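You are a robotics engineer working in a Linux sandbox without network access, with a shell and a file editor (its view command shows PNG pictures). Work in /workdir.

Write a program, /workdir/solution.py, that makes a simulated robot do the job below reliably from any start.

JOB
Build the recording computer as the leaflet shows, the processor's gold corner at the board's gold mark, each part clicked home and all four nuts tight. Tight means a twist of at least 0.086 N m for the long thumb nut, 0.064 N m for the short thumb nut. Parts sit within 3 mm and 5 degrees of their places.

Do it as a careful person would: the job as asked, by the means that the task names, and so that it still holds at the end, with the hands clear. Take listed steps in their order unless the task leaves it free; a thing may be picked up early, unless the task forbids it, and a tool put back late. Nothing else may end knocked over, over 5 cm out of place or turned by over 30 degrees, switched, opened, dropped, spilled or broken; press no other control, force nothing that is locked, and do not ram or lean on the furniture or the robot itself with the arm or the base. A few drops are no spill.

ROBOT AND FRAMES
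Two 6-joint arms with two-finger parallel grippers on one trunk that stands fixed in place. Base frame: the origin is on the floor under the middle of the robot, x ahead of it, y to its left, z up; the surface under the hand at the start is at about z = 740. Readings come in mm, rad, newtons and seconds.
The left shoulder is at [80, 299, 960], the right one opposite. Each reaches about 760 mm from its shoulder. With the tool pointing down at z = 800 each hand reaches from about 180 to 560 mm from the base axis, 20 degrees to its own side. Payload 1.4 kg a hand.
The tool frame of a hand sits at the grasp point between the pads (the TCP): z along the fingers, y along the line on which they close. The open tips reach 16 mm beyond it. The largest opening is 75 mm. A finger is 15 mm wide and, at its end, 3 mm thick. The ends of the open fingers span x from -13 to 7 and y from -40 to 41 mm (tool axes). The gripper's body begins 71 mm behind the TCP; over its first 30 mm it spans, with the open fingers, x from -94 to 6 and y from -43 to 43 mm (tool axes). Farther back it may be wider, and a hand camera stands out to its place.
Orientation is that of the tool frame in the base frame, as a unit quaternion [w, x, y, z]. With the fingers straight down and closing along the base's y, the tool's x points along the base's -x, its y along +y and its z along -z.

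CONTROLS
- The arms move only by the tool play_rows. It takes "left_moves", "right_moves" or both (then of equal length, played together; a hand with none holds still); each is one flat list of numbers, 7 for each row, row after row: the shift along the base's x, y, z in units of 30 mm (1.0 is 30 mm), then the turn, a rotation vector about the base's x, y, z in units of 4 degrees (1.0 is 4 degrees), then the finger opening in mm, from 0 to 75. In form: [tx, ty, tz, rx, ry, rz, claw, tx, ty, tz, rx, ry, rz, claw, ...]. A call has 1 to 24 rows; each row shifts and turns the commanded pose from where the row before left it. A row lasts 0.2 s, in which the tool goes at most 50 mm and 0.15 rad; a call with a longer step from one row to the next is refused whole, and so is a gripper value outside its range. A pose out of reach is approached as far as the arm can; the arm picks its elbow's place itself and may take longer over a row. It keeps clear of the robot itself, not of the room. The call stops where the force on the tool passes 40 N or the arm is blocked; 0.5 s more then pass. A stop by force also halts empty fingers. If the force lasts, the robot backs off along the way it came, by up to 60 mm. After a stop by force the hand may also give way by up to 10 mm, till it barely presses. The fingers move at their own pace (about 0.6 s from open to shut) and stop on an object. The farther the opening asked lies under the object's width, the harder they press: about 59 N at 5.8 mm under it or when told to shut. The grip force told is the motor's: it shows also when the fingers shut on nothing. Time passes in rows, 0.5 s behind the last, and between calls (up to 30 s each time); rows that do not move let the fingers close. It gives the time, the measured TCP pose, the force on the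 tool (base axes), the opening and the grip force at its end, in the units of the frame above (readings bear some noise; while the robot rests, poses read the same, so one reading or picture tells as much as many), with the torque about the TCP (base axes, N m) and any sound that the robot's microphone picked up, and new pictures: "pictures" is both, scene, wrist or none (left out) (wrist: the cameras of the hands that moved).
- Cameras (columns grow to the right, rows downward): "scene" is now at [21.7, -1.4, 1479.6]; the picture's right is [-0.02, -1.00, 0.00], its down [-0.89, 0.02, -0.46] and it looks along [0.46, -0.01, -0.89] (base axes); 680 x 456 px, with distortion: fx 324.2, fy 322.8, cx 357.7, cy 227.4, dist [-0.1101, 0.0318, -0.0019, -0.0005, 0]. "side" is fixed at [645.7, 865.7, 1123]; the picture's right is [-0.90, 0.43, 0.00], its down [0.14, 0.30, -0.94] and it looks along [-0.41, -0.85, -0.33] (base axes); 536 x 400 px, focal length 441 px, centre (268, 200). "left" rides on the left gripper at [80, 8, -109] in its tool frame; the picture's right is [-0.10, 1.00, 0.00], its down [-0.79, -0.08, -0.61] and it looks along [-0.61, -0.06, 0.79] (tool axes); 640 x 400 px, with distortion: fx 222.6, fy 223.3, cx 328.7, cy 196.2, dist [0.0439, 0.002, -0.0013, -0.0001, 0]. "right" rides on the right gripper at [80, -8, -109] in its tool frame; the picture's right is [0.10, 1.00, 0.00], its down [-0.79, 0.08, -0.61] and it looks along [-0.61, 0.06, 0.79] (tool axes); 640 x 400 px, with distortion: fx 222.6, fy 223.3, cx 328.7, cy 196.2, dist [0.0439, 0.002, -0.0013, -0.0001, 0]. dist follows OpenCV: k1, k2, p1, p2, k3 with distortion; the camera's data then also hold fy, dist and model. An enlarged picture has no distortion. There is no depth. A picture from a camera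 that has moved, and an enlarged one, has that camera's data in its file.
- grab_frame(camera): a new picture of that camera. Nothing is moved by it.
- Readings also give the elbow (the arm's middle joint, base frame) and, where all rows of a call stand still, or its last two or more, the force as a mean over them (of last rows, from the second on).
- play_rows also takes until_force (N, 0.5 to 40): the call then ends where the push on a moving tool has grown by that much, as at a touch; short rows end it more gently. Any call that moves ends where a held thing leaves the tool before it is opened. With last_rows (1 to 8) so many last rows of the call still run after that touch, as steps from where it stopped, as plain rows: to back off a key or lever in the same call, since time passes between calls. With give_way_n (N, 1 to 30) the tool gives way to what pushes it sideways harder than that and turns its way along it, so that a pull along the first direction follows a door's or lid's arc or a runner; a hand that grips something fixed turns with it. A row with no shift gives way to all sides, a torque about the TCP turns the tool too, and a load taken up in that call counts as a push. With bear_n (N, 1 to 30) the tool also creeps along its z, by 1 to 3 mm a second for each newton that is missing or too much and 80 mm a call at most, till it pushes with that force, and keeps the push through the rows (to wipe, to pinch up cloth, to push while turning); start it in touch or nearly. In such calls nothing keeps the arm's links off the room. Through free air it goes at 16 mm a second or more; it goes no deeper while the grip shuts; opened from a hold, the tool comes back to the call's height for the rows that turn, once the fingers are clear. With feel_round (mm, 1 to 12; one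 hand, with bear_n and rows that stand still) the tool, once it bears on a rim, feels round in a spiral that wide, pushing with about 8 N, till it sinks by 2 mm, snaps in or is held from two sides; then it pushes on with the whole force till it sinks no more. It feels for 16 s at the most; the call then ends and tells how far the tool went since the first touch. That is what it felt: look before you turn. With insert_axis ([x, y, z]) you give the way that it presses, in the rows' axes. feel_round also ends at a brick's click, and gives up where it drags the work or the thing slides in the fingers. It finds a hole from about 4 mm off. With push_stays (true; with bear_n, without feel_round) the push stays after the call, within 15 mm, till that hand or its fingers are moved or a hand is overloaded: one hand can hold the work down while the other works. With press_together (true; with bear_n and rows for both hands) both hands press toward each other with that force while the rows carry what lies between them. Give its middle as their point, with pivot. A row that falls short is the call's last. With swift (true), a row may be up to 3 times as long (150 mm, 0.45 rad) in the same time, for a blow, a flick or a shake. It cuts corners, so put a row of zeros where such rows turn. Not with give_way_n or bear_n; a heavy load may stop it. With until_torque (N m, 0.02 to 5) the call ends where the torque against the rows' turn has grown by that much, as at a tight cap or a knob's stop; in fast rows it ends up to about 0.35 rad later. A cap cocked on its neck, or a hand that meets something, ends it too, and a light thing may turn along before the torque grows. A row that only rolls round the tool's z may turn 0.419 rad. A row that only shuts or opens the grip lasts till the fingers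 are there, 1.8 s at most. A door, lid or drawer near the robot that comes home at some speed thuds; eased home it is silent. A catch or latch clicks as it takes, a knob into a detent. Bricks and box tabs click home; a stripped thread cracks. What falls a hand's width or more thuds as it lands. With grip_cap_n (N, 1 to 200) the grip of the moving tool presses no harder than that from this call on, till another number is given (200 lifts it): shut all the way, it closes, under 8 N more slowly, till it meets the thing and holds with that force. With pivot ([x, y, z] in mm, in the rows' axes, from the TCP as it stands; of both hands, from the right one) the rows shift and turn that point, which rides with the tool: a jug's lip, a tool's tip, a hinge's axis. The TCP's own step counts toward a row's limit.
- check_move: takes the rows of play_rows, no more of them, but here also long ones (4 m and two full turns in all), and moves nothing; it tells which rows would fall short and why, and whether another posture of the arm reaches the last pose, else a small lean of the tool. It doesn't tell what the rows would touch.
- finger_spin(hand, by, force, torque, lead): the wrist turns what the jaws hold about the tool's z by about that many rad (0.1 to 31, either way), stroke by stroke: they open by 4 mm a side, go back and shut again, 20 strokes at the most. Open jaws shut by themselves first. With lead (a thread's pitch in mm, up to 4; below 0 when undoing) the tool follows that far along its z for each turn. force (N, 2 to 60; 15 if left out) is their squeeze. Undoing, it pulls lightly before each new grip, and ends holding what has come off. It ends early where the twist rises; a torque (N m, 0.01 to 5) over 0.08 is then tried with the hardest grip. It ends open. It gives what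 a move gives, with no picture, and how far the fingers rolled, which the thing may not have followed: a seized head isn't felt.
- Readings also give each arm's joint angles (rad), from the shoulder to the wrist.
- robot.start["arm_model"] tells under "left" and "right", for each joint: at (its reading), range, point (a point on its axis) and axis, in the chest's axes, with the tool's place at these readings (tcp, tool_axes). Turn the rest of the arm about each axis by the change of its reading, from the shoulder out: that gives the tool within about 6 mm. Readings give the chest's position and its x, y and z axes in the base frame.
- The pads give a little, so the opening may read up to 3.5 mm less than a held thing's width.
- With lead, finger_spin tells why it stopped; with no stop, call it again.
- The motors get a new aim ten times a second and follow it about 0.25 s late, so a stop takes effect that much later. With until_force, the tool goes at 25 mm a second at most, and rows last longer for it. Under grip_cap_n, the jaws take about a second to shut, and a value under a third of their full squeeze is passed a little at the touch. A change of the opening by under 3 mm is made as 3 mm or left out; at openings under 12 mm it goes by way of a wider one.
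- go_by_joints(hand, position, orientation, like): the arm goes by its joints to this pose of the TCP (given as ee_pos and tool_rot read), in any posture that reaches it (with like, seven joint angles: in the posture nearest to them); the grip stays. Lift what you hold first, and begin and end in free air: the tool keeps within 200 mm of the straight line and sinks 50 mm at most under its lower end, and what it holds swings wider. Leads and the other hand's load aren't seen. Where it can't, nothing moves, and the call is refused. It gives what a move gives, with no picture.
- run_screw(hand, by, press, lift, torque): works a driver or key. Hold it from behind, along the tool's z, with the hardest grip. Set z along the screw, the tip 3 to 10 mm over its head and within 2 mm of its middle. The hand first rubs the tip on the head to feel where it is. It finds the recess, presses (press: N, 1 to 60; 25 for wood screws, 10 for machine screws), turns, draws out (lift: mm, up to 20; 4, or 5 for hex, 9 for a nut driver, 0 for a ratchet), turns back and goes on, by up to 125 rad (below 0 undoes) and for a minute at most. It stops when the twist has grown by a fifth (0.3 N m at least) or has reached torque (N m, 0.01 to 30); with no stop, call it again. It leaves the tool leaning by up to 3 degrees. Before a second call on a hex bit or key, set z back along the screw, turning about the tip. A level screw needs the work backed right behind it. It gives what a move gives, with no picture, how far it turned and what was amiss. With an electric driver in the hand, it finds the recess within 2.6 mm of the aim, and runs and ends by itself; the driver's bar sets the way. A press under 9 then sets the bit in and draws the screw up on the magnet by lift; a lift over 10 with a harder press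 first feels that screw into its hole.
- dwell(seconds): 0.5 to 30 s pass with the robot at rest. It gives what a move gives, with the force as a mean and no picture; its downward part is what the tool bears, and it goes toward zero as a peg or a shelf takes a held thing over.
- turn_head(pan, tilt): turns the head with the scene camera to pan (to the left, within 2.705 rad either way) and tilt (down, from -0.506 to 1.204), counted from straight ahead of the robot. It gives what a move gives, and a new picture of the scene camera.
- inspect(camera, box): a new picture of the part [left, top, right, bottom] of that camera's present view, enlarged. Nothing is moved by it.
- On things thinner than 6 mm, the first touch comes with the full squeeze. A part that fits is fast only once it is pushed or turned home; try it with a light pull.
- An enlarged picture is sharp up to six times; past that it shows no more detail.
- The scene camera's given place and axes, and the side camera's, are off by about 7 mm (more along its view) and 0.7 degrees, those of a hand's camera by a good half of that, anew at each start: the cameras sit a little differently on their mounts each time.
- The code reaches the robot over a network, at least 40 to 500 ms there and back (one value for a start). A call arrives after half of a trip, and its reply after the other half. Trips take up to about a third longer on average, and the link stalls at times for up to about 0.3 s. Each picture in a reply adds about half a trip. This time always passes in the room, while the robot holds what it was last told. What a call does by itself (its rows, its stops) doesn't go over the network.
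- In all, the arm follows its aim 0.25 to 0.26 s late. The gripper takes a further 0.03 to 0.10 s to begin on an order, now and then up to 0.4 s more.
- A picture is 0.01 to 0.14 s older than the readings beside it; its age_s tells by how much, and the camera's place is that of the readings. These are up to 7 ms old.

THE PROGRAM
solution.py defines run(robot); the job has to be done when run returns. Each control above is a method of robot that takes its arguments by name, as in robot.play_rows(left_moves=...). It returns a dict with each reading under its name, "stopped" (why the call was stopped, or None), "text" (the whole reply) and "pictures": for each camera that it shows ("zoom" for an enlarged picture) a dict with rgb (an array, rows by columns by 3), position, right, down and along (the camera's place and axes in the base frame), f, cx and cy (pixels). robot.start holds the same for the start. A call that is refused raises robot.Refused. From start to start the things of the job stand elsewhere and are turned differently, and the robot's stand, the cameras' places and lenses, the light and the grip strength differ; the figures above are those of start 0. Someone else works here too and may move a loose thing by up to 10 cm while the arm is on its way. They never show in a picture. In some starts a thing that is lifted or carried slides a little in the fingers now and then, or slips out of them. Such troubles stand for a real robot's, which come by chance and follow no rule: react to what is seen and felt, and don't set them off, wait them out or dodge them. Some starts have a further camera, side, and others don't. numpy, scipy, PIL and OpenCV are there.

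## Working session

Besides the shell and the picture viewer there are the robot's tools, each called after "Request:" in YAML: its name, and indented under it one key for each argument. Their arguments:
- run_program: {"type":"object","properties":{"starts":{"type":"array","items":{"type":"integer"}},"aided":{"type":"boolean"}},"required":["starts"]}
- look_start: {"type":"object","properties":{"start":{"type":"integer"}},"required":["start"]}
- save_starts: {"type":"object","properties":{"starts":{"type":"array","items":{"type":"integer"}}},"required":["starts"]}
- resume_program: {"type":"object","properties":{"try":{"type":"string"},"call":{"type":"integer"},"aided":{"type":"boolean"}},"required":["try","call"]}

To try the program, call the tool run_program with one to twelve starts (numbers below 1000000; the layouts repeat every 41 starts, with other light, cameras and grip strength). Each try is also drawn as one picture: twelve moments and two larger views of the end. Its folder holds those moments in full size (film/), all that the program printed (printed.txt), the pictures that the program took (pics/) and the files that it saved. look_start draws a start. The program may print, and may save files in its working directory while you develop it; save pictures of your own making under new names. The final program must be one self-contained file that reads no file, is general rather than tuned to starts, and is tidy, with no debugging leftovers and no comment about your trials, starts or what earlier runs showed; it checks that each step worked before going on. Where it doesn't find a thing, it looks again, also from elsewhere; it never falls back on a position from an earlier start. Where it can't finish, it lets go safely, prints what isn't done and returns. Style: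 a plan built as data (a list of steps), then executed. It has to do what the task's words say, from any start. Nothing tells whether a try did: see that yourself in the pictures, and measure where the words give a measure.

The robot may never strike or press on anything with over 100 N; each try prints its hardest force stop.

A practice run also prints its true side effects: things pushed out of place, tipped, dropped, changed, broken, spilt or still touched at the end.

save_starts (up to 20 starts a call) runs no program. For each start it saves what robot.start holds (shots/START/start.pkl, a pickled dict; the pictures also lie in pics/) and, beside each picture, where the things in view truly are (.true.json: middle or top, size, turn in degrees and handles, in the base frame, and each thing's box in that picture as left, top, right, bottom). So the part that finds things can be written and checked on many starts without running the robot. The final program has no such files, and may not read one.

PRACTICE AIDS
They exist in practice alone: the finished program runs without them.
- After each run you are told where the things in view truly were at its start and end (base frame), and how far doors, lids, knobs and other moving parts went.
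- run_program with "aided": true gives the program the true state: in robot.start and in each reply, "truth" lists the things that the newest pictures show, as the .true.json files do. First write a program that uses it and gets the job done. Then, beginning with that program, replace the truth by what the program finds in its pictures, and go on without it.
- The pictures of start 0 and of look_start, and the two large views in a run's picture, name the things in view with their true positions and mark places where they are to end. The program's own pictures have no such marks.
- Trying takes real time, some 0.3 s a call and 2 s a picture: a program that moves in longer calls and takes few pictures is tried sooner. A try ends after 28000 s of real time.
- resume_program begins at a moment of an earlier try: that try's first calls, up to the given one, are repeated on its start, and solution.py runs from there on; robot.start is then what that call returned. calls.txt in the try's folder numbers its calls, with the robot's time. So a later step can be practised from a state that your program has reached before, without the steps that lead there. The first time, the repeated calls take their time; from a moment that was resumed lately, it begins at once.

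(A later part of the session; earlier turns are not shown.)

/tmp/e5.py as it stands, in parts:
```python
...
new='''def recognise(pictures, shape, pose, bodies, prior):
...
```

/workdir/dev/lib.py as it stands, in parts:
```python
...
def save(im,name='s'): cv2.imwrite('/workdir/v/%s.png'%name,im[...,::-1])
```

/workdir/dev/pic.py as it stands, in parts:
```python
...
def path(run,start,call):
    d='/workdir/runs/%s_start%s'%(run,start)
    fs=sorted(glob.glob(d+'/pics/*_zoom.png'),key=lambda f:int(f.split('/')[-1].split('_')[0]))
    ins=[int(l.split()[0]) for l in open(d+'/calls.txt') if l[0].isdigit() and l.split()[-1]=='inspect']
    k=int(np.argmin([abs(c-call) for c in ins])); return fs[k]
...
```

View /workdir/runs/044_start156/film.png

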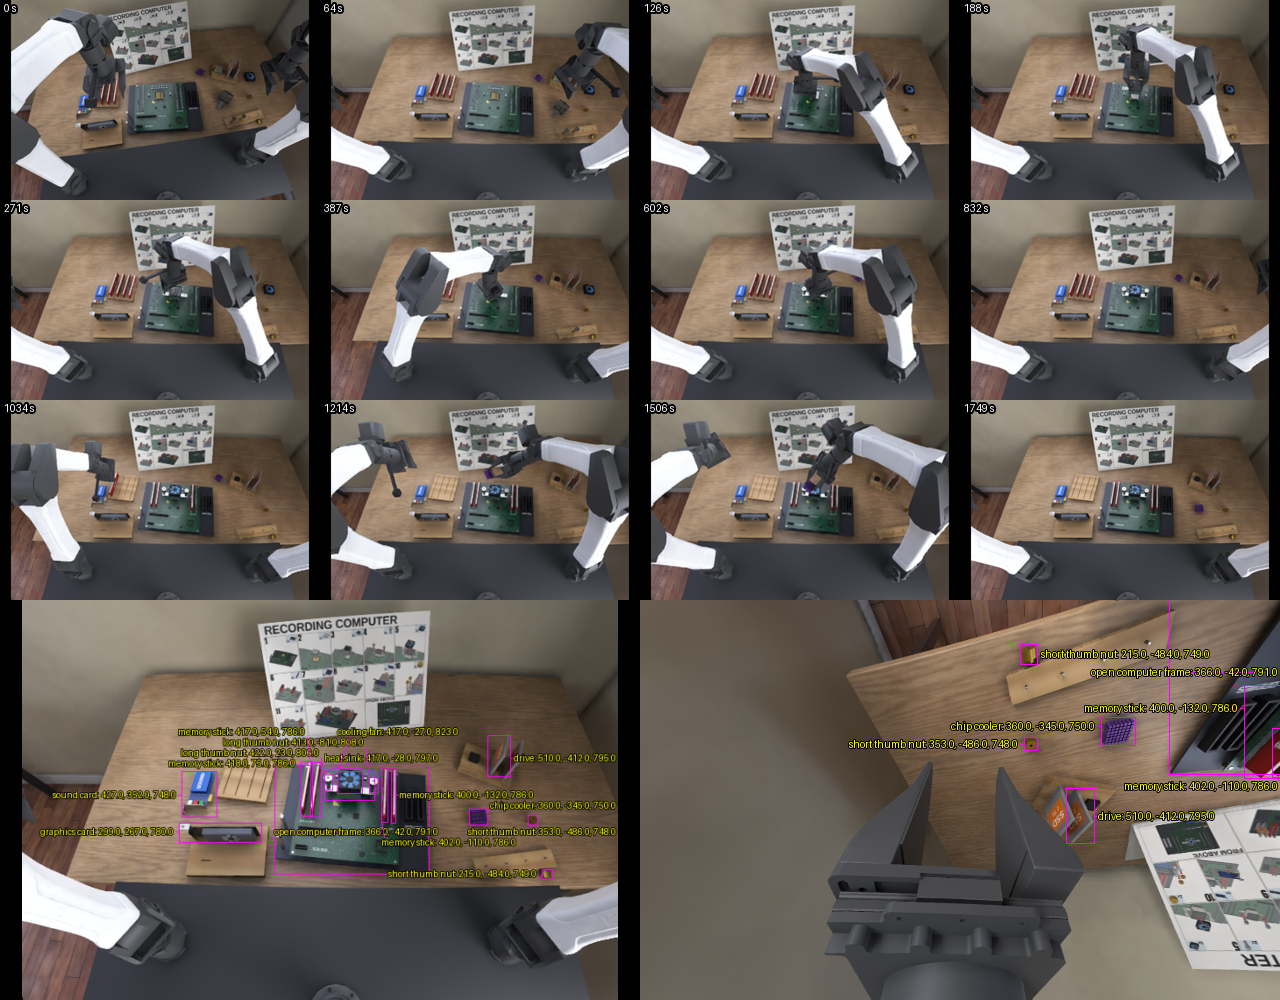

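View /workdir/runs/044_start154/film.png

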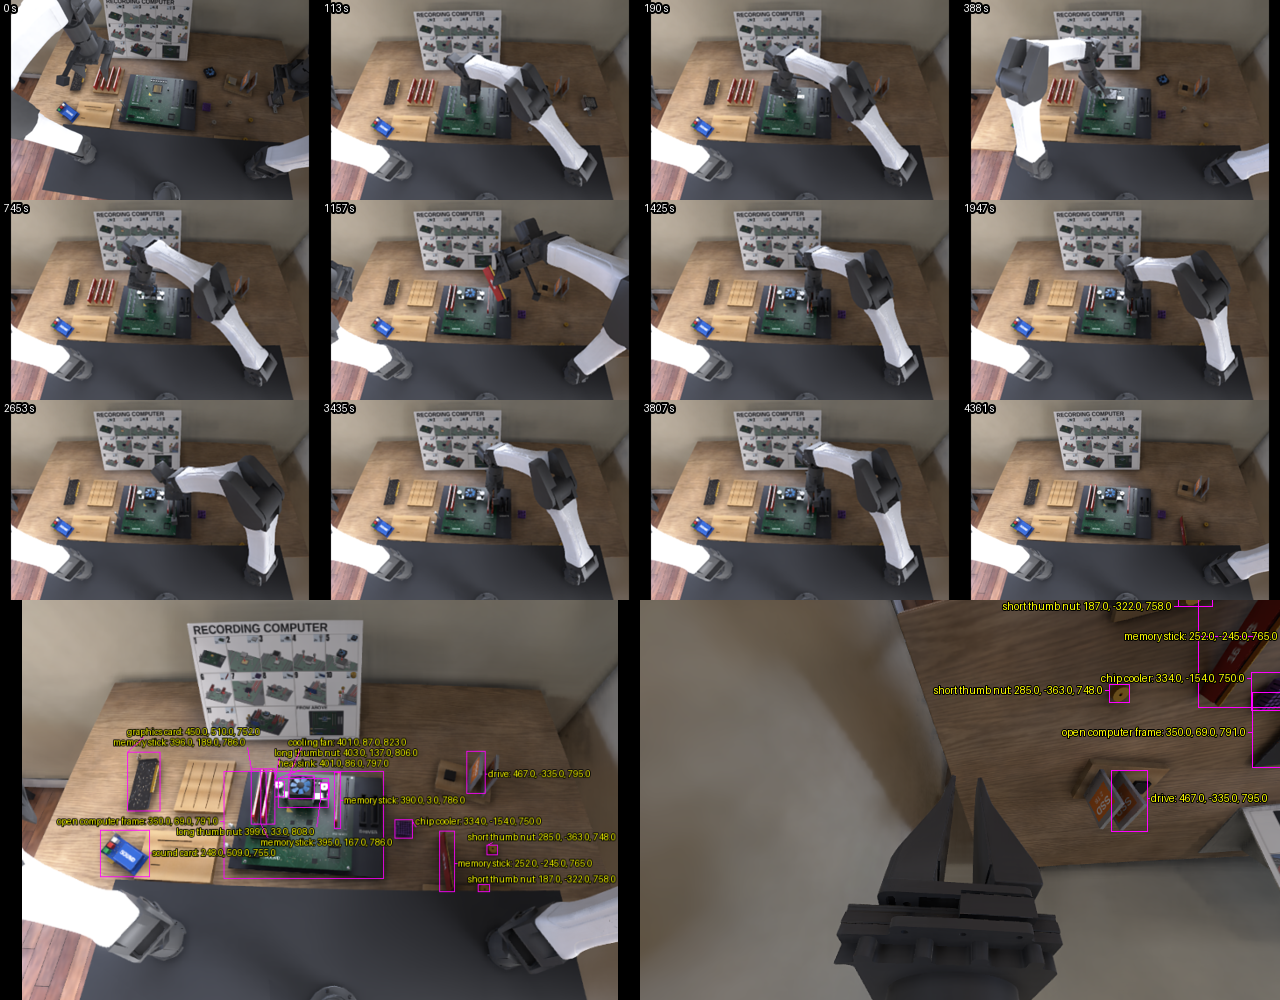

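```bash
cd /workdir; sed -n 640,730p runs/044_start156/calls.txt | cut -c1-60 | paste - - - ; ls runs/044_start156/pics | sed -n 560,700p | grep -v json | tr '\n' ' '; grep -n "def sight_held" -A32 src/f_bench.py; grep -n "def check_hold" -A32 src/f_bench.py; grep -n "CHIP_COOLER" -B1 -A6 src/b_models.py; grep -n "class Grasp" -A16 src/b_models.py
```

```text
640 1131.0 s inspect	641 1131.2 s inspect	642 1131.5 s inspect
643 1131.8 s inspect	644 1132.1 s inspect	645 1132.3 s inspect
646 1152.0 s inspect	647 1158.2 s play_rows	648 1161.4 s play_rows
649 1161.6 s inspect	650 1162.0 s inspect	651 1164.0 s play_rows
652 1164.9 s play_rows	653 1165.0 s inspect	654 1165.5 s inspect
655 1167.3 s play_rows	656 1168.2 s play_rows	657 1170.2 s play_rows
658 1171.2 s play_rows	659 1172.0 s play_rows	660 1172.9 s play_rows
661 1173.8 s play_rows	662 1174.8 s play_rows	663 1176.4 s play_rows
664 1177.9 s play_rows	665 1178.1 s inspect	666 1184.4 s play_rows
667 1186.2 s play_rows	668 1192.1 s play_rows	669 1195.5 s play_rows
670 1195.7 s inspect	671 1197.5 s play_rows	672 1198.5 s play_rows
673 1198.6 s inspect	674 1199.9 s play_rows	675 1200.8 s play_rows
676 1202.5 s play_rows	677 1203.3 s play_rows	678 1204.2 s play_rows
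679 1205.5 s play_rows	680 1206.6 s play_rows	681 1207.9 s play_rows
682 1213.9 s play_rows	683 1218.6 s play_rows	684 1224.4 s play_rows
685 1226.5 s play_rows	686 1226.6 s inspect	687 1226.9 s inspect
688 1227.2 s inspect	689 1227.5 s inspect	690 1227.7 s inspect
691 1228.0 s inspect	692 1228.2 s inspect	693 1228.5 s inspect
694 1228.8 s inspect	695 1229.0 s inspect	696 1229.3 s inspect
697 1229.6 s inspect	698 1229.8 s inspect	699 1230.1 s inspect
700 1230.3 s inspect	701 1230.6 s inspect	702 1230.9 s inspect
703 1231.2 s inspect	704 1231.4 s inspect	705 1231.7 s inspect
706 1232.0 s inspect	707 1232.2 s inspect	708 1232.5 s inspect
709 1232.8 s inspect	710 1233.0 s inspect	711 1233.3 s inspect
712 1250.0 s play_rows	713 1252.7 s play_rows	714 1258.7 s play_rows
715 1262.5 s play_rows	716 1262.7 s inspect	717 1264.6 s play_rows
718 1264.8 s inspect	719 1266.0 s play_rows	720 1266.9 s play_rows
721 1268.4 s play_rows	722 1269.3 s play_rows	723 1270.4 s play_rows
724 1271.5 s play_rows	725 1272.5 s play_rows	726 1278.5 s play_rows
727 1283.4 s play_rows	728 1289.2 s play_rows	729 1292.1 s play_rows
730 1292.2 s inspect		
739_zoom.png 740_zoom.png 741_zoom.png 742_zoom.png 743_zoom.png 744_zoom.png 745_zoom.png 746_zoom.png 747_zoom.png 748_zoom.png 749_zoom.png 750_zoom.png 751_zoom.png 752_zoom.png 753_zoom.png 754_zoom.png 755_zoom.png 756_zoom.png 757_zoom.png 758_zoom.png 759_zoom.png 760_zoom.png 761_zoom.png 762_zoom.png 763_zoom.png 768_zoom.png 770_zoom.png 783_zoom.png 784_zoom.png 785_zoom.png 786_zoom.png 787_zoom.png 788_zoom.png 789_zoom.png 790_zoom.png 791_zoom.png 792_zoom.png 793_zoom.png 794_zoom.png 795_zoom.png 796_zoom.png 797_zoom.png 798_zoom.png 799_zoom.png 800_zoom.png 801_zoom.png 802_zoom.png 803_zoom.png 804_zoom.png 805_zoom.png 806_zoom.png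 807_zoom.png 808_zoom.png 813_zoom.png 816_zoom.png 830_zoom.png 831_zoom.png 832_zoom.png 833_zoom.png 834_zoom.png 835_zoom.png 836_zoom.png 837_zoom.png 838_zoom.png 839_zoom.png 840_zoom.png 841_zoom.png 842_zoom.png 843_zoom.png 844_zoom.png 845_zoom.png 194:    def sight_held(self, arm, giver, guess, mm):
195-        """The pose of the thing in the giver's hand, as the other arm sees it."""
196-        thing = giver.held
197-        picture = arm.close_up(thing.surround(2 * mm + 4, guess))
198-        picture.screens += hand_bodies(guess @ inv(giver.hold), giver.width)
199-        pose, share = recognise([picture], thing.kind.shape, guess, [], spread_in(arm.pose @ shift(z=30), guess, 0.4 * mm, mm))
200-        LOG("  sight held %.2f" % share, ST(guess, pose))
201-        SHOT(picture, [(thing.kind.shape, pose)], "air")
202-        if share < SEEN:
203-            raise Trouble(f"the {thing.kind.name} is not to be made out in the other hand")
204-        return pose
205-
206-    def seek(self, picture, thing):
207-        """Looks for a thing round its last place; it is struck off if it is not found."""
208-        finder = Finder(picture, self.bodies(thing))
209-        found = finder.find(thing.kind, [finder.behind(thing.middle)], 45, 0.55)
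210-        if not found or thing.rest.rare:
211-            found = best_of([found, StrayFinder(picture, self.bodies(thing), ()).stray(thing.kind, thing.middle, 70)], 0.48)
212-        DUMP("seek", picture, self.things, thing)  # dev
213-        LOG("  seek", thing.kind.name, found and (round(found.score, 2), ST(thing.pose, found.pose)))
214-        SHOT(picture, [(found or thing).body], "seek")
215-        if found:
216-            self.things[self.things.index(thing)] = found
217-        else:
218-            self.dismiss(thing)
219-        return found
220-
221-    def verify(self, arm, picture, thing):
222-        """Checks a doubtful find from close by, and forgets it if it is not there."""
223-        if self.sight(arm, thing, 5):
224-            return
225-        found = self.seek(picture, thing)
226-        if found and not self.sight(arm, found, 5):
230:    def check_hold(self, arm, pictures):
231-        """Fits the held thing to pictures, as it was taken or as it may have slipped."""
232-        thing, tool = arm.held, arm.pose
233-        shape, others = thing.kind.shape, self.bodies(thing)
234-        taken, doubt, width = arm.grasped
235-        guess = tool @ taken
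236-
237-        def slack(degrees, mm):
238-            return spread_in(tool @ shift(z=10), guess, (0.4, degrees, 0.4), (mm, 0.25, mm))
239-
240-        pose, share, _ = fit(shape, thing.pose, pictures, others, slack(doubt, 0.7 + doubt / 2), (2, 1.2, 0.7), guess)
241-        slipped, better = recognise(pictures, shape, guess, others, slack(4, 3))
242-        if better < 1.2 * SEEN:
243-            slipped, better = max((slipped, better), recognise(pictures, shape, guess, others, slack(12, 7)), key=lambda entry: entry[1])
244-        pads = inv(pose) @ tool @ shift(z=10)
245-        margin = min(0.03 + np.dot(apart(pose @ pads, slipped @ pads), (0.018, 0.006)), 0.15)
246-        LOG("  hold %.2f %.2f" % (share, better), ST(taken, inv(tool) @ pose), ST(taken, inv(tool) @ slipped), "SLIP" if better > share + margin else "")
247-        if better > share + margin:
248-            pose, share, arm.grasped = slipped, better, (inv(tool) @ slipped, 1.0, width)
249-        arm.hold = inv(tool) @ pose
250-        arm.update()
251-        for picture in pictures: SHOT(picture, [thing.body, self.frame.body], "hold")  # dev
252-        if share < 0.7 * SEEN:
253-            raise Unseen(f"the {thing.kind.name} is not to be made out in the hand")
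254-
255-    def views(self, arm, points):
256-        """Close-ups of a spot on the frame by the hand and the head, and the frame's pose as that hand sees it."""
257-        wide, close, head = self.look(arm), arm.close_up(points), self.head_view(points)
258-        pose, share, _ = fit(FRAME.shape, self.frame.pose, [wide, close], self.bodies(self.frame),
259-                             spread((0.1, 0.1, 0.5), (1, 1, 0.3)), (2, 1, 0.6))
260-        LOG("  views %.2f" % share, ST(self.frame.pose, pose))
261-        if share < 0.6 * SEEN:
262-            raise Astray("the frame has moved")
310-               (Z, 39, [(x, y, 19.5) for x in (1.8, -1.8) for y in (35, 0, -35)], 1)])
311:CHIP_COOLER = Kind("chip cooler", chip_cooler_shape(), "purple", 4, [Rest(-Z)] + tumbled(X), [(X, 36, upright(12, 15, 8))])
312-GRAPHICS = Kind("graphics card", graphics_shape(), "grey", 1, CARD_RESTS,
313-                [(Y, 16.6, [(x, -7.5, z) for x, z in ((76, 44), (60, 44), (95, 44), (120, 44), (145, 35))]),
314-                 (Z, 60.1, [(x, y, 31.1) for x in (90, 65, 112) for y in (0, -4)], 0.3),
315-                 (Z, 47.5, [(x, -9.5, 34.75) for x in (90, 65, 120)], 0.3)], (76, 0, 0))
316-SOUND = Kind("sound card", sound_shape(), "blue", 1, CARD_RESTS,
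317-             [(Y, 12.3, [(x, -5.35, z) for x, z in ((64, 44), (80, 44), (105, 44), (64, 26), (105, 26))]),
214:class Grasp:
215-    pose: np.ndarray            # of the tool, in the part's frame
216-    width: float
217-    cost: float
218-    step: float = 0.0           # by how much the part may be narrower, if the fingers end just beside its widest place
219-
220-    def fits(self, reading):
221-        """Whether the fingers have caught the part, going by the opening that they read."""
222-        return -min(3.8, 0.8 * self.width) - self.step < reading - self.width < 2.5
223-
224-
225-def pinch(axis, width, points, cost=0.0, step=0.0, more_angles=()):
226-    """Grasps that close along an axis at one of the points, the best point first, with the fingers at any angle."""
227-    first = np.roll(axis, 1)
228-    for point, sign, angle in itertools.product(points, (1, -1), rad(np.r_[0:360:15, more_angles])):
229-        way = apply(turn(axis * angle), first)
230-        pose = axes(np.cross(sign * axis, way), sign * axis, way, point) @ shift(-0.7, 0, -12)
```

```bash
cd /workdir; grep -n "MEMORY" -A6 src/b_models.py | head -80; awk 'NR>=700 && NR<=860' runs/044_start154/calls.txt | cut -c1-40 | paste - - - - ; ls runs/044_start154/pics | grep -v json | sed -n 290,420p | tr '\n' ' '
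```

```text
64:MEMORY_SLOTS = [(x, 41.8) for x in (-82, 82, -104, 104)]
65-STUDS = [(x, 50) for x in (-52, 52)]
66-POSTS = [(-141, -58.2), (-141, -103.1)]
67-CARD_PLACES = POSTS + [(-80, -108)]
68-BAYS = [(145, 30), (173, 30)]
69-
70-
--
77:    for x, y in MEMORY_SLOTS:
78-        socket(pm(3.47, x), pm(71, y), 32.4)
79-    socket((-110.5, -19.5), pm(4.04, -58), 37.4)
80-    socket((-110.5, -83), pm(4.04, -103), 37.4)
81-    socket(pm(14, 82), pm(14, -82), 31.4)
82-    socket(pm(23.5), pm(23.5, 50), 31.4)
83-    for x, y in itertools.product((-18.5, 18.5), (31.5, 68.5)):
--
299:MEMORY_RACK = block("memory rack", 132, 151, 14)
300-CARD_RACK = block("card rack", 180, 120, 16)
301-STAND = block("stand", 140, 90, 18)
302-PROCESSOR = Kind("processor", processor_shape(), "gold", 1, [Rest(-Z, 26), Rest(-Z, rare=True)] + tumbled(Z),
303-                 [(axis, 40, upright(4.5, 6, 7.5, 0.8, -1.5)) for axis in (X, Y)])
304-HEAT_SINK = Kind("heat sink", heat_sink_shape(), "grey", 2, [Rest(-Z)] + tumbled(Z, Y),
305-                 [(axis, 56, upright(26, 33)) for axis in (X, Y)])
--
308:MEMORY = Kind("memory stick", memory_shape(), "red", 2, [Rest(-Z, 6.5, 3, level=X)] + tumbled(X),
309-              [(X, 6.6, [(0, y, z) for y in (0, 14, 35, 55) for z in (26, 32)]),
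310-               (Z, 39, [(x, y, 19.5) for x in (1.8, -1.8) for y in (35, 0, -35)], 1)])
311-CHIP_COOLER = Kind("chip cooler", chip_cooler_shape(), "purple", 4, [Rest(-Z)] + tumbled(X), [(X, 36, upright(12, 15, 8))])
312-GRAPHICS = Kind("graphics card", graphics_shape(), "grey", 1, CARD_RESTS,
313-                [(Y, 16.6, [(x, -7.5, z) for x, z in ((76, 44), (60, 44), (95, 44), (120, 44), (145, 35))]),
314-                 (Z, 60.1, [(x, y, 31.1) for x in (90, 65, 112) for y in (0, -4)], 0.3),
700 1168.9 s play_rows	701 1169.9 s play_rows	702 1170.7 s play_rows	703 1171.5 s play_rows
704 1172.3 s play_rows	705 1172.3 s inspect	706 1172.8 s inspect	707 1172.9 s inspect
708 1174.5 s play_rows	709 1175.3 s play_rows	710 1176.0 s play_rows	711 1176.8 s play_rows
712 1177.6 s play_rows	713 1178.3 s play_rows	714 1179.3 s play_rows	715 1180.1 s play_rows
716 1180.9 s play_rows	717 1182.0 s play_rows	718 1184.4 s play_rows	719 1186.8 s play_rows
720 1189.6 s play_rows	721 1192.4 s play_rows	722 1195.1 s play_rows	723 1197.7 s play_rows
724 1200.4 s play_rows	725 1203.0 s play_rows	726 1204.5 s play_rows	727 1206.1 s play_rows
728 1206.2 s inspect	729 1206.6 s inspect	730 1206.7 s inspect	731 1208.2 s inspect
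732 1209.9 s play_rows	733 1210.0 s inspect	734 1210.5 s inspect	735 1210.6 s inspect
736 1213.0 s play_rows	737 1213.8 s play_rows	738 1213.8 s inspect	739 1214.3 s inspect
740 1214.4 s inspect	741 1216.2 s play_rows	742 1217.0 s play_rows	743 1217.7 s play_rows
744 1218.5 s play_rows	745 1219.4 s play_rows	746 1220.2 s play_rows	747 1220.9 s play_rows
748 1221.7 s play_rows	749 1222.5 s play_rows	750 1223.8 s play_rows	751 1226.3 s play_rows
752 1228.7 s play_rows	753 1231.5 s play_rows	754 1234.2 s play_rows	755 1237.0 s play_rows
756 1239.6 s play_rows	757 1242.3 s play_rows	758 1245.1 s play_rows	759 1246.7 s play_rows
760 1248.2 s play_rows	761 1248.3 s inspect	762 1248.8 s inspect	763 1248.9 s inspect
764 1250.2 s inspect	765 1252.0 s play_rows	766 1252.0 s inspect	767 1252.5 s inspect
768 1252.6 s inspect	769 1255.0 s play_rows	770 1255.1 s inspect	771 1255.5 s inspect
772 1255.6 s inspect	773 1257.1 s play_rows	774 1257.9 s play_rows	775 1258.7 s play_rows
776 1259.5 s play_rows	777 1260.6 s play_rows	778 1263.1 s play_rows	779 1265.5 s play_rows
780 1268.1 s play_rows	781 1270.6 s play_rows	782 1273.2 s play_rows	783 1275.8 s play_rows
784 1278.4 s play_rows	785 1281.0 s play_rows	786 1282.6 s play_rows	787 1284.0 s play_rows
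788 1284.0 s inspect	789 1284.5 s inspect	790 1284.6 s inspect	791 1285.5 s inspect
792 1286.8 s play_rows	793 1286.9 s inspect	794 1287.4 s inspect	795 1287.5 s inspect
796 1289.8 s play_rows	797 1290.6 s play_rows	798 1291.4 s play_rows	799 1291.5 s inspect
800 1291.9 s inspect	801 1292.0 s inspect	802 1294.0 s play_rows	803 1296.4 s play_rows
804 1298.9 s play_rows	805 1301.5 s play_rows	806 1304.2 s play_rows	807 1306.8 s play_rows
808 1309.4 s play_rows	809 1312.0 s play_rows	810 1314.5 s play_rows	811 1316.1 s play_rows
812 1317.5 s play_rows	813 1317.5 s inspect	814 1318.0 s inspect	815 1318.1 s inspect
816 1318.8 s inspect	817 1320.5 s play_rows	818 1320.6 s inspect	819 1321.0 s inspect
820 1321.1 s inspect	821 1323.4 s play_rows	822 1324.1 s play_rows	823 1324.9 s play_rows
824 1325.7 s play_rows	825 1326.5 s play_rows	826 1327.2 s play_rows	827 1328.0 s play_rows
828 1328.0 s inspect	829 1328.5 s inspect	830 1328.5 s inspect	831 1330.0 s play_rows
832 1330.8 s play_rows	833 1331.7 s play_rows	834 1332.4 s play_rows	835 1333.2 s play_rows
836 1334.0 s play_rows	837 1335.1 s play_rows	838 1337.5 s play_rows	839 1339.9 s play_rows
840 1342.5 s play_rows	841 1345.0 s play_rows	842 1347.7 s play_rows	843 1350.5 s play_rows
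844 1353.3 s play_rows	845 1355.8 s play_rows	846 1357.4 s play_rows	847 1359.0 s play_rows
848 1359.1 s inspect	849 1359.5 s inspect	850 1359.6 s inspect	851 1360.5 s inspect
852 1362.3 s play_rows	853 1362.5 s inspect	854 1363.0 s inspect	855 1363.1 s inspect
856 1365.5 s play_rows	857 1366.2 s play_rows	858 1366.3 s inspect	859 1366.8 s inspect
860 1366.9 s inspect			
1721_zoom.png 1722_zoom.png 1723_zoom.png 1728_zoom.png 1729_zoom.png 1730_zoom.png 1748_zoom.png 1749_zoom.png 1750_zoom.png 1751_zoom.png 1753_zoom.png 1754_zoom.png 1755_zoom.png 1759_zoom.png 1760_zoom.png 1761_zoom.png 1775_zoom.png 1776_zoom.png 1777_zoom.png 1778_zoom.png 1780_zoom.png 1781_zoom.png 1782_zoom.png 1786_zoom.png 1787_zoom.png 1788_zoom.png 178_zoom.png 179_zoom.png 1809_zoom.png 180_zoom.png 1810_zoom.png 1811_zoom.png 1812_zoom.png 1814_zoom.png 1815_zoom.png 1816_zoom.png 181_zoom.png 1820_zoom.png 1821_zoom.png 1822_zoom.png 1838_zoom.png 1839_zoom.png 1840_zoom.png 1841_zoom.png 1843_zoom.png 1844_zoom.png 1845_zoom.png 1849_zoom.png 1850_zoom.png 1851_zoom.png 1871_zoom.png 1872_zoom.png 1873_zoom.png 1874_zoom.png 1876_zoom.png 1877_zoom.png 1878_zoom.png 1887_zoom.png 1888_zoom.png 1889_zoom.png 188_zoom.png 189_zoom.png 1905_zoom.png 1906_zoom.png 1907_zoom.png 1908_zoom.png 1910_zoom.png 1911_zoom.png 1912_zoom.png 1916_zoom.png 1917_zoom.png 1918_zoom.png 192_zoom.png 1939_zoom.png 193_zoom.png 1940_zoom.png 1941_zoom.png 1942_zoom.png 1944_zoom.png 1945_zoom.png 1946_zoom.png 1951_zoom.png 1952_zoom.png 1953_zoom.png 1971_zoom.png 1972_zoom.png 1973_zoom.png 1974_zoom.png 1976_zoom.png 1977_zoom.png 1978_zoom.png 1989_zoom.png 1990_zoom.png 1991_zoom.png 199_zoom.png 2002_zoom.png 2003_zoom.png 2004_zoom.png 200_zoom.png 2014_zoom.png 2015_zoom.png 2016_zoom.png 2032_zoom.png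 2033_zoom.png 2034_zoom.png 2035_zoom.png 2037_zoom.png 2038_zoom.png 2039_zoom.png 2046_zoom.png 2047_zoom.png 2048_zoom.png 204_zoom.png 2057_zoom.png 2058_zoom.png 2059_zoom.png 205_zoom.png 206_zoom.png 2077_zoom.png 2078_zoom.png 2079_zoom.png 2080_zoom.png 2084_zoom.png 2085_zoom.png 2086_zoom.png 2091_zoom.png 2092_zoom.png 2093_zoom.png 209_zoom.png 210_zoom.png 211_zoom.png 
```

```bash
cd /workdir; cat > /tmp/mos.py <<'E'
import sys,os
from PIL import Image,ImageDraw
run,out,W=sys.argv[1],sys.argv[2],int(sys.argv[3]); ids=sys.argv[4:]
n=len(ids); cols=4 if n>6 else 3; rows=-(-n//cols); H=int(W*0.8)
M=Image.new('RGB',(cols*W,rows*H))
for k,i in enumerate(ids):
    f=f'runs/{run}/pics/{int(i):03d}_zoom.png'
    if not os.path.exists(f): print('no',f); continue
    im=Image.open(f).convert('RGB'); s=min(W/im.width,H/im.height); im=im.resize((int(im.width*s),int(im.height*s)),Image.LANCZOS)
    ImageDraw.Draw(im).text((3,3),i,fill='yellow'); M.paste(im,(k%cols*W,k//cols*H))
M.save(out)
E
python /tmp/mos.py 044_start156 /tmp/m1.png 400 646 649 650 653 654 665 670 673 716 718 730 768; python /tmp/mos.py 044_start154 /tmp/m2.png 500 705 706 707 729 730 731; sed -n 288,325p src/b_models.py | head -20; grep -n "def memory_shape" -A22 src/b_models.py; grep -n "def chip_cooler_shape" -A14 src/b_models.py
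```

```text
no runs/044_start156/pics/646_zoom.png
no runs/044_start156/pics/649_zoom.png
no runs/044_start156/pics/650_zoom.png
no runs/044_start156/pics/653_zoom.png
no runs/044_start156/pics/654_zoom.png
no runs/044_start156/pics/665_zoom.png
no runs/044_start156/pics/718_zoom.png
no runs/044_start156/pics/730_zoom.png
no runs/044_start154/pics/705_zoom.png
no runs/044_start154/pics/706_zoom.png
no runs/044_start154/pics/707_zoom.png
no runs/044_start154/pics/730_zoom.png
    return [(0, 0, z) for z in heights]


CARD_RESTS = [Rest(-Z, 9.1, 2, level=Y)] + [Rest(side * Y, 0, 6, 6) for side in (1, -1)] + [
    Rest(unit(side * Y + lean * Z), 3, 8, 6, True) for side in (1, -1) for lean in (0.3, -0.3)]

FRAME = Kind("frame", frame_shape(), "green", 1, [Rest(-Z, 8.6 + dz, 0.3, 15) for dz in (0, -14, 14)])
LEAFLET_FOOT = Kind("leaflet", leaflet_shape(60), "", 1, [Rest(-Z)], sway=0.5)
LEAFLET = Kind("leaflet", leaflet_shape(320), "", 1, [Rest(-Z)])
BRINK = Kind("table's edge", brink_shape(), "", 1, [Rest(-Z)])
PIN_BOARD = Kind("pin board", pin_board_shape(), "", 2, [Rest(-Z)])
MEMORY_RACK = block("memory rack", 132, 151, 14)
CARD_RACK = block("card rack", 180, 120, 16)
STAND = block("stand", 140, 90, 18)
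PROCESSOR = Kind("processor", processor_shape(), "gold", 1, [Rest(-Z, 26), Rest(-Z, rare=True)] + tumbled(Z),
                 [(axis, 40, upright(4.5, 6, 7.5, 0.8, -1.5)) for axis in (X, Y)])
HEAT_SINK = Kind("heat sink", heat_sink_shape(), "grey", 2, [Rest(-Z)] + tumbled(Z, Y),
                 [(axis, 56, upright(26, 33)) for axis in (X, Y)])
LONG_NUT = Kind("long nut", nut_shape(46, "grey"), "", 0, nut_rests(unit(X - 0.132 * Z)), [(Y, 20, upright(39))])
FAN = Kind("fan", fan_shape(), "blue", 4, [Rest(-Z)] + tumbled(X), [(X, 50, upright(15, 12, 6))])
136:def memory_shape():
137-    shape = Shape(3.0).box(pm(3.3), pm(65.2), (6.8, 38.8)).box(pm(0.8), pm(66.7), (0, 6.8), 0, 0.3, 0.3)
138-    shape.rect(pm(2.4), pm(60), 39).paint("grey", 0, pm(56), 39, 12)
139-    for x, ys in itertools.product((-3.3, 3.3), ((-61, -25), (25, 61))):
140-        shape.paint("red", x, ys, (16, 35), 4)
141-    return shape
142-
143-
144-def card_shape(length, tongue):
145-    """A card; x = 0 at the hole in its tab, y = 0 in its board."""
146-    shape = Shape(3.0).box((-7.8, 14.5), pm(8), (62.2, 63), 2, 0, 0).ring(0, 0, 63, 3).box((14.1, 15), (-14, 6.2), (9, 63))
147-    return shape.box((15, length), pm(0.8), (9.4, 61.2), foot=0.7).box((33.9, tongue), pm(0.8), (1.1, 9.4), 0, 1, 1)
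148-
149-
150-def graphics_shape():
151-    shape = card_shape(165, 118.7).box((43, 157), (-15.8, -0.8), (11, 58.5), 0.7, 0.7, 0.7)
152-    shape.paint("grey", (25, 158), 0.8, (15, 55), 7).paint("grey", (48, 152), -15.8, (15, 55), 7)
153-    return shape.paint("grey", (48, 152), (-12, -4), 58.5)
154-
155-
156-def sound_shape():
157-    shape = card_shape(127.6, 55).box((55.1, 118.4), (-11.5, -0.8), (14, 56.4), 0.6, 0.6, 0.6)
158-    shape.box((15, 29), (-10.9, -0.8), (13, 54), 0.4, 0.4, 0.4)
123:def chip_cooler_shape():
124-    shape = Shape(2.0).box(pm(18), pm(18), (5.4, 21)).box(pm(10), pm(10), (0, 5.4), 0, 0, 0)
125-    return shape.paint("purple", pm(16), pm(16), 21, 7)
126-
127-
128-def nut_shape(height, colour):
129-    shape = Shape(1.5).rod(0, 0, 10, (height - 12, height), 1, 0.5, 0.4).rod(0, 0, 5.5, (0, height - 12), 0, 0.4, 0.5)
130-    shape.ring(0, 0, height, 2.25, 1.5).ring(0, 0, 0, 2.25, 1.5)
131-    around = [(np.cos(a), np.sin(a)) for a in np.arange(12) * PI / 6]
132-    rings = ((7, height), (4.5, height), (4, 0), (10, height - 6), (5.5, 0.5 * (height - 12)), (8, height - 12))
133-    return shape.dots(colour, [(r * c, r * s, z) for r, z in rings for c, s in around])
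134-
135-
136-def memory_shape():
137-    shape = Shape(3.0).box(pm(3.3), pm(65.2), (6.8, 38.8)).box(pm(0.8), pm(66.7), (0, 6.8), 0, 0.3, 0.3)
```

View /tmp/m1.png

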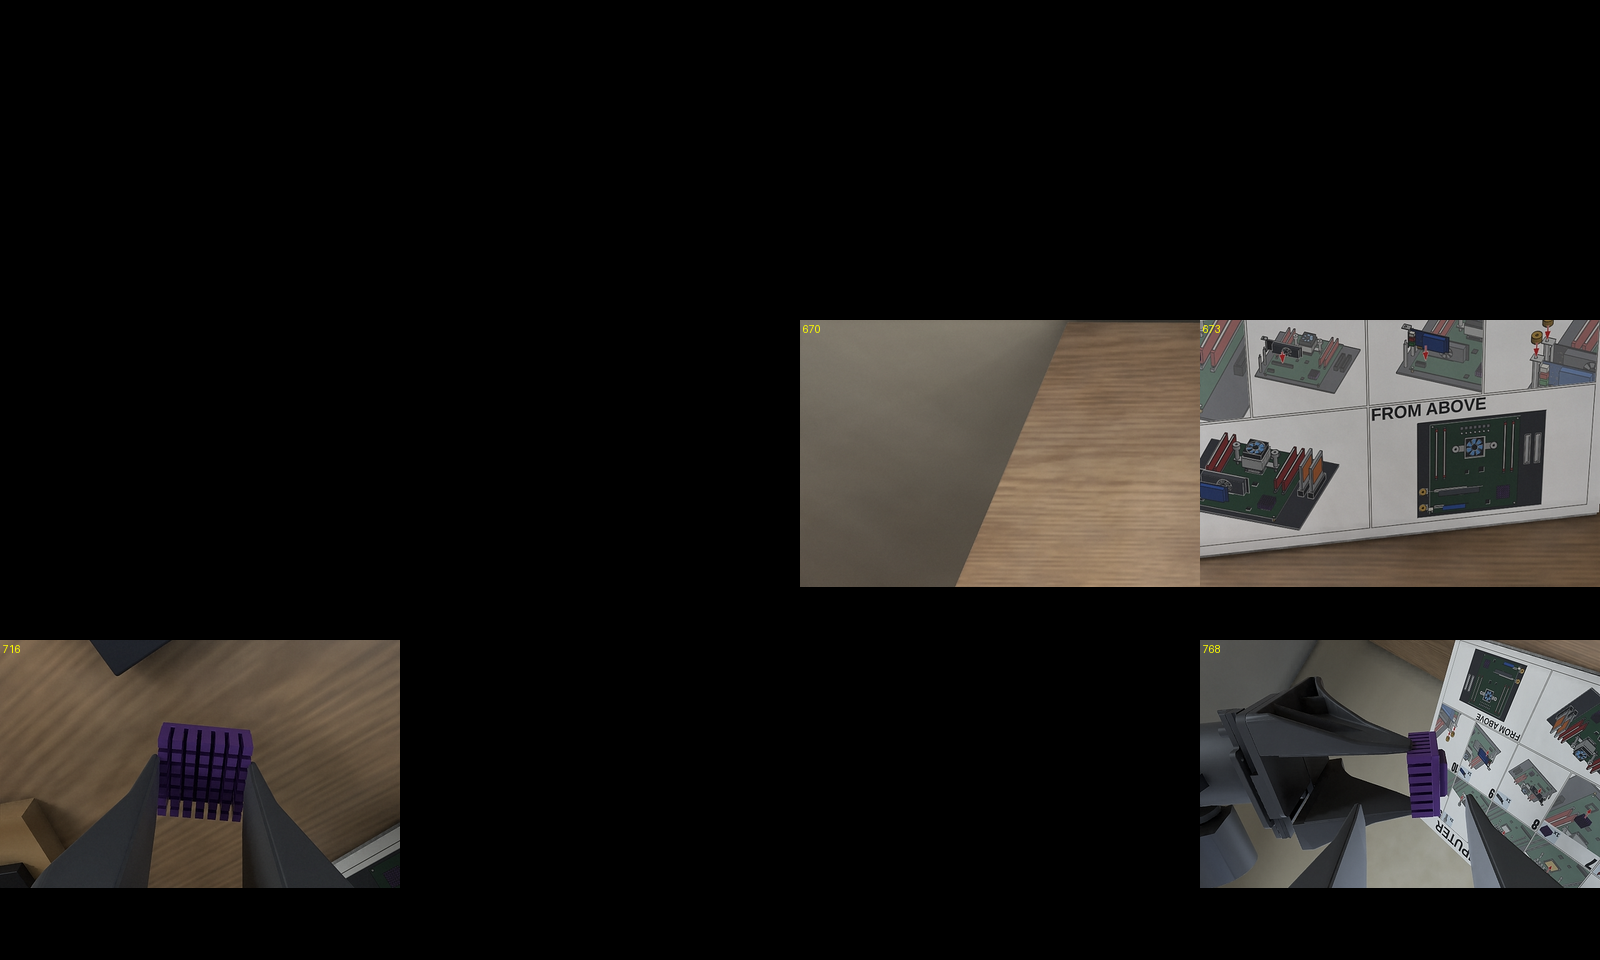

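View /tmp/m2.png

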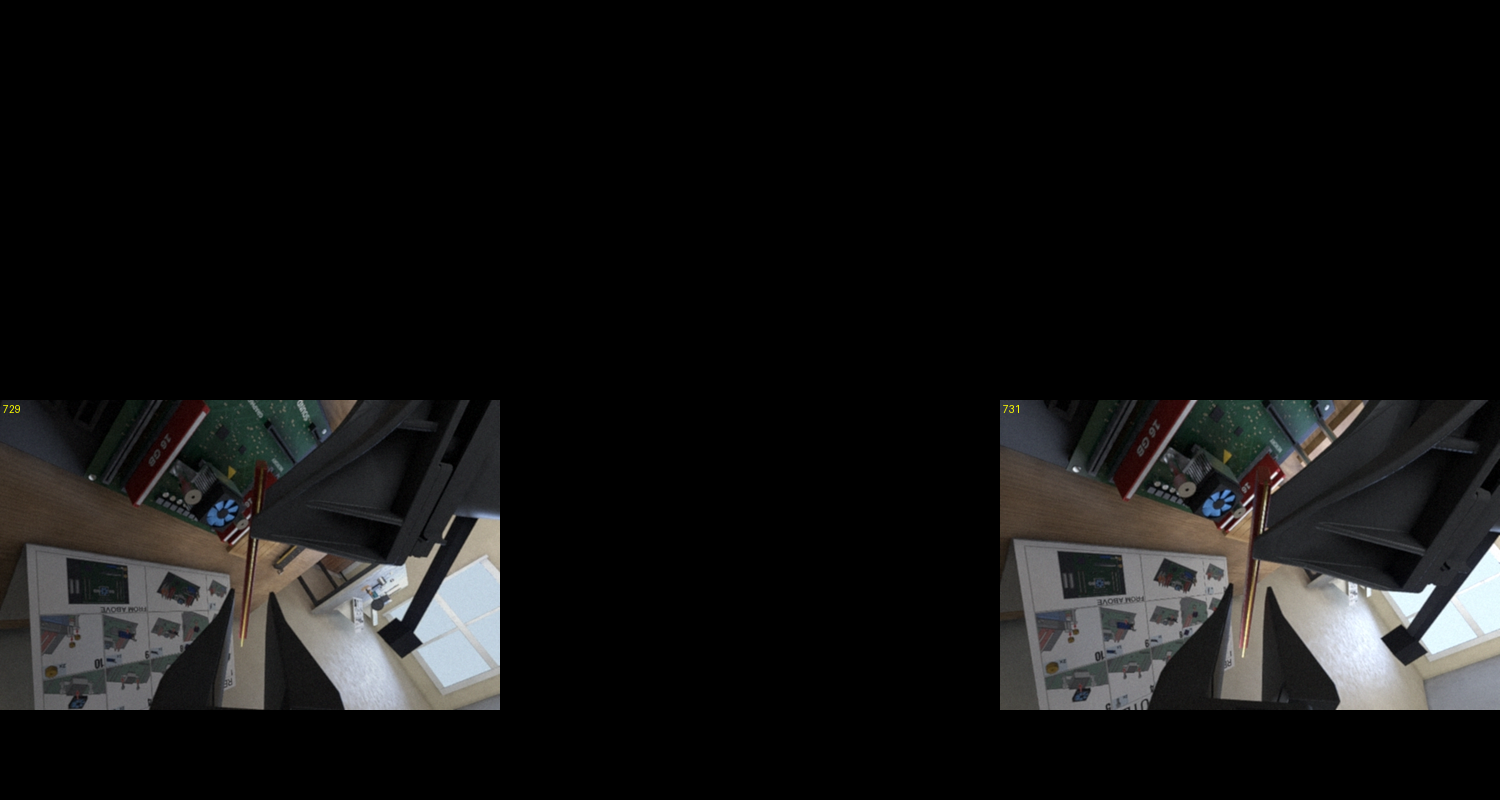

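```bash
cd /workdir; ls runs/044_start156/pics | grep png | sed 's/_.*//' | sort -n | awk '$1>690' | tr '\n' ' '; echo; ls runs/044_start154/pics | grep png | sed 's/_.*//' | sort -n | awk '$1>725 && $1<860' | tr '\n' ' '; python /tmp/mos.py 044_start156 /tmp/m1.png 400 716 768 770 813 816 $(ls runs/044_start156/pics | grep png | sed 's/_.*//' | sort -n | awk '$1>856 && $1<870'| head -3) ;  python /tmp/mos.py 044_start154 /tmp/m2.png 400 $(ls runs/044_start154/pics | grep png | sed 's/_.*//' | sort -n | awk '$1>731' | head -16)
```

```text
691 692 693 694 695 696 700 701 704 705 716 721 724 738 739 740 741 742 743 744 745 746 747 748 749 750 751 752 753 754 755 756 757 758 759 760 761 762 763 768 770 783 784 785 786 787 788 789 790 791 792 793 794 795 796 797 798 799 800 801 802 803 804 805 806 807 808 813 816 830 831 832 833 834 835 836 837 838 839 840 841 842 843 844 845 846 847 848 849 850 851 852 853 854 855 860 863 877 878 879 880 881 882 883 884 885 886 887 888 889 890 891 892 893 894 895 896 897 898 899 900 901 902 908 910 919 922 930 932 948 949 950 951 952 953 954 955 956 957 958 959 960 961 962 963 964 965 966 967 968 969 970 971 972 973 978 980 997 998 999 1000 1001 1002 1003 1004 1005 1006 1007 1008 1009 1010 1011 1012 1013 1014 1015 1016 1018 1019 1020 1021 1022 1023 1029 1031 1045 1046 
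729 731 744 745 747 748 749 756 757 758 779 780 781 782 784 785 786 789 790 791 813 814 815 816 818 819 820 822 823 824 841 842 843 844 846 847 848 852 853 854 
```

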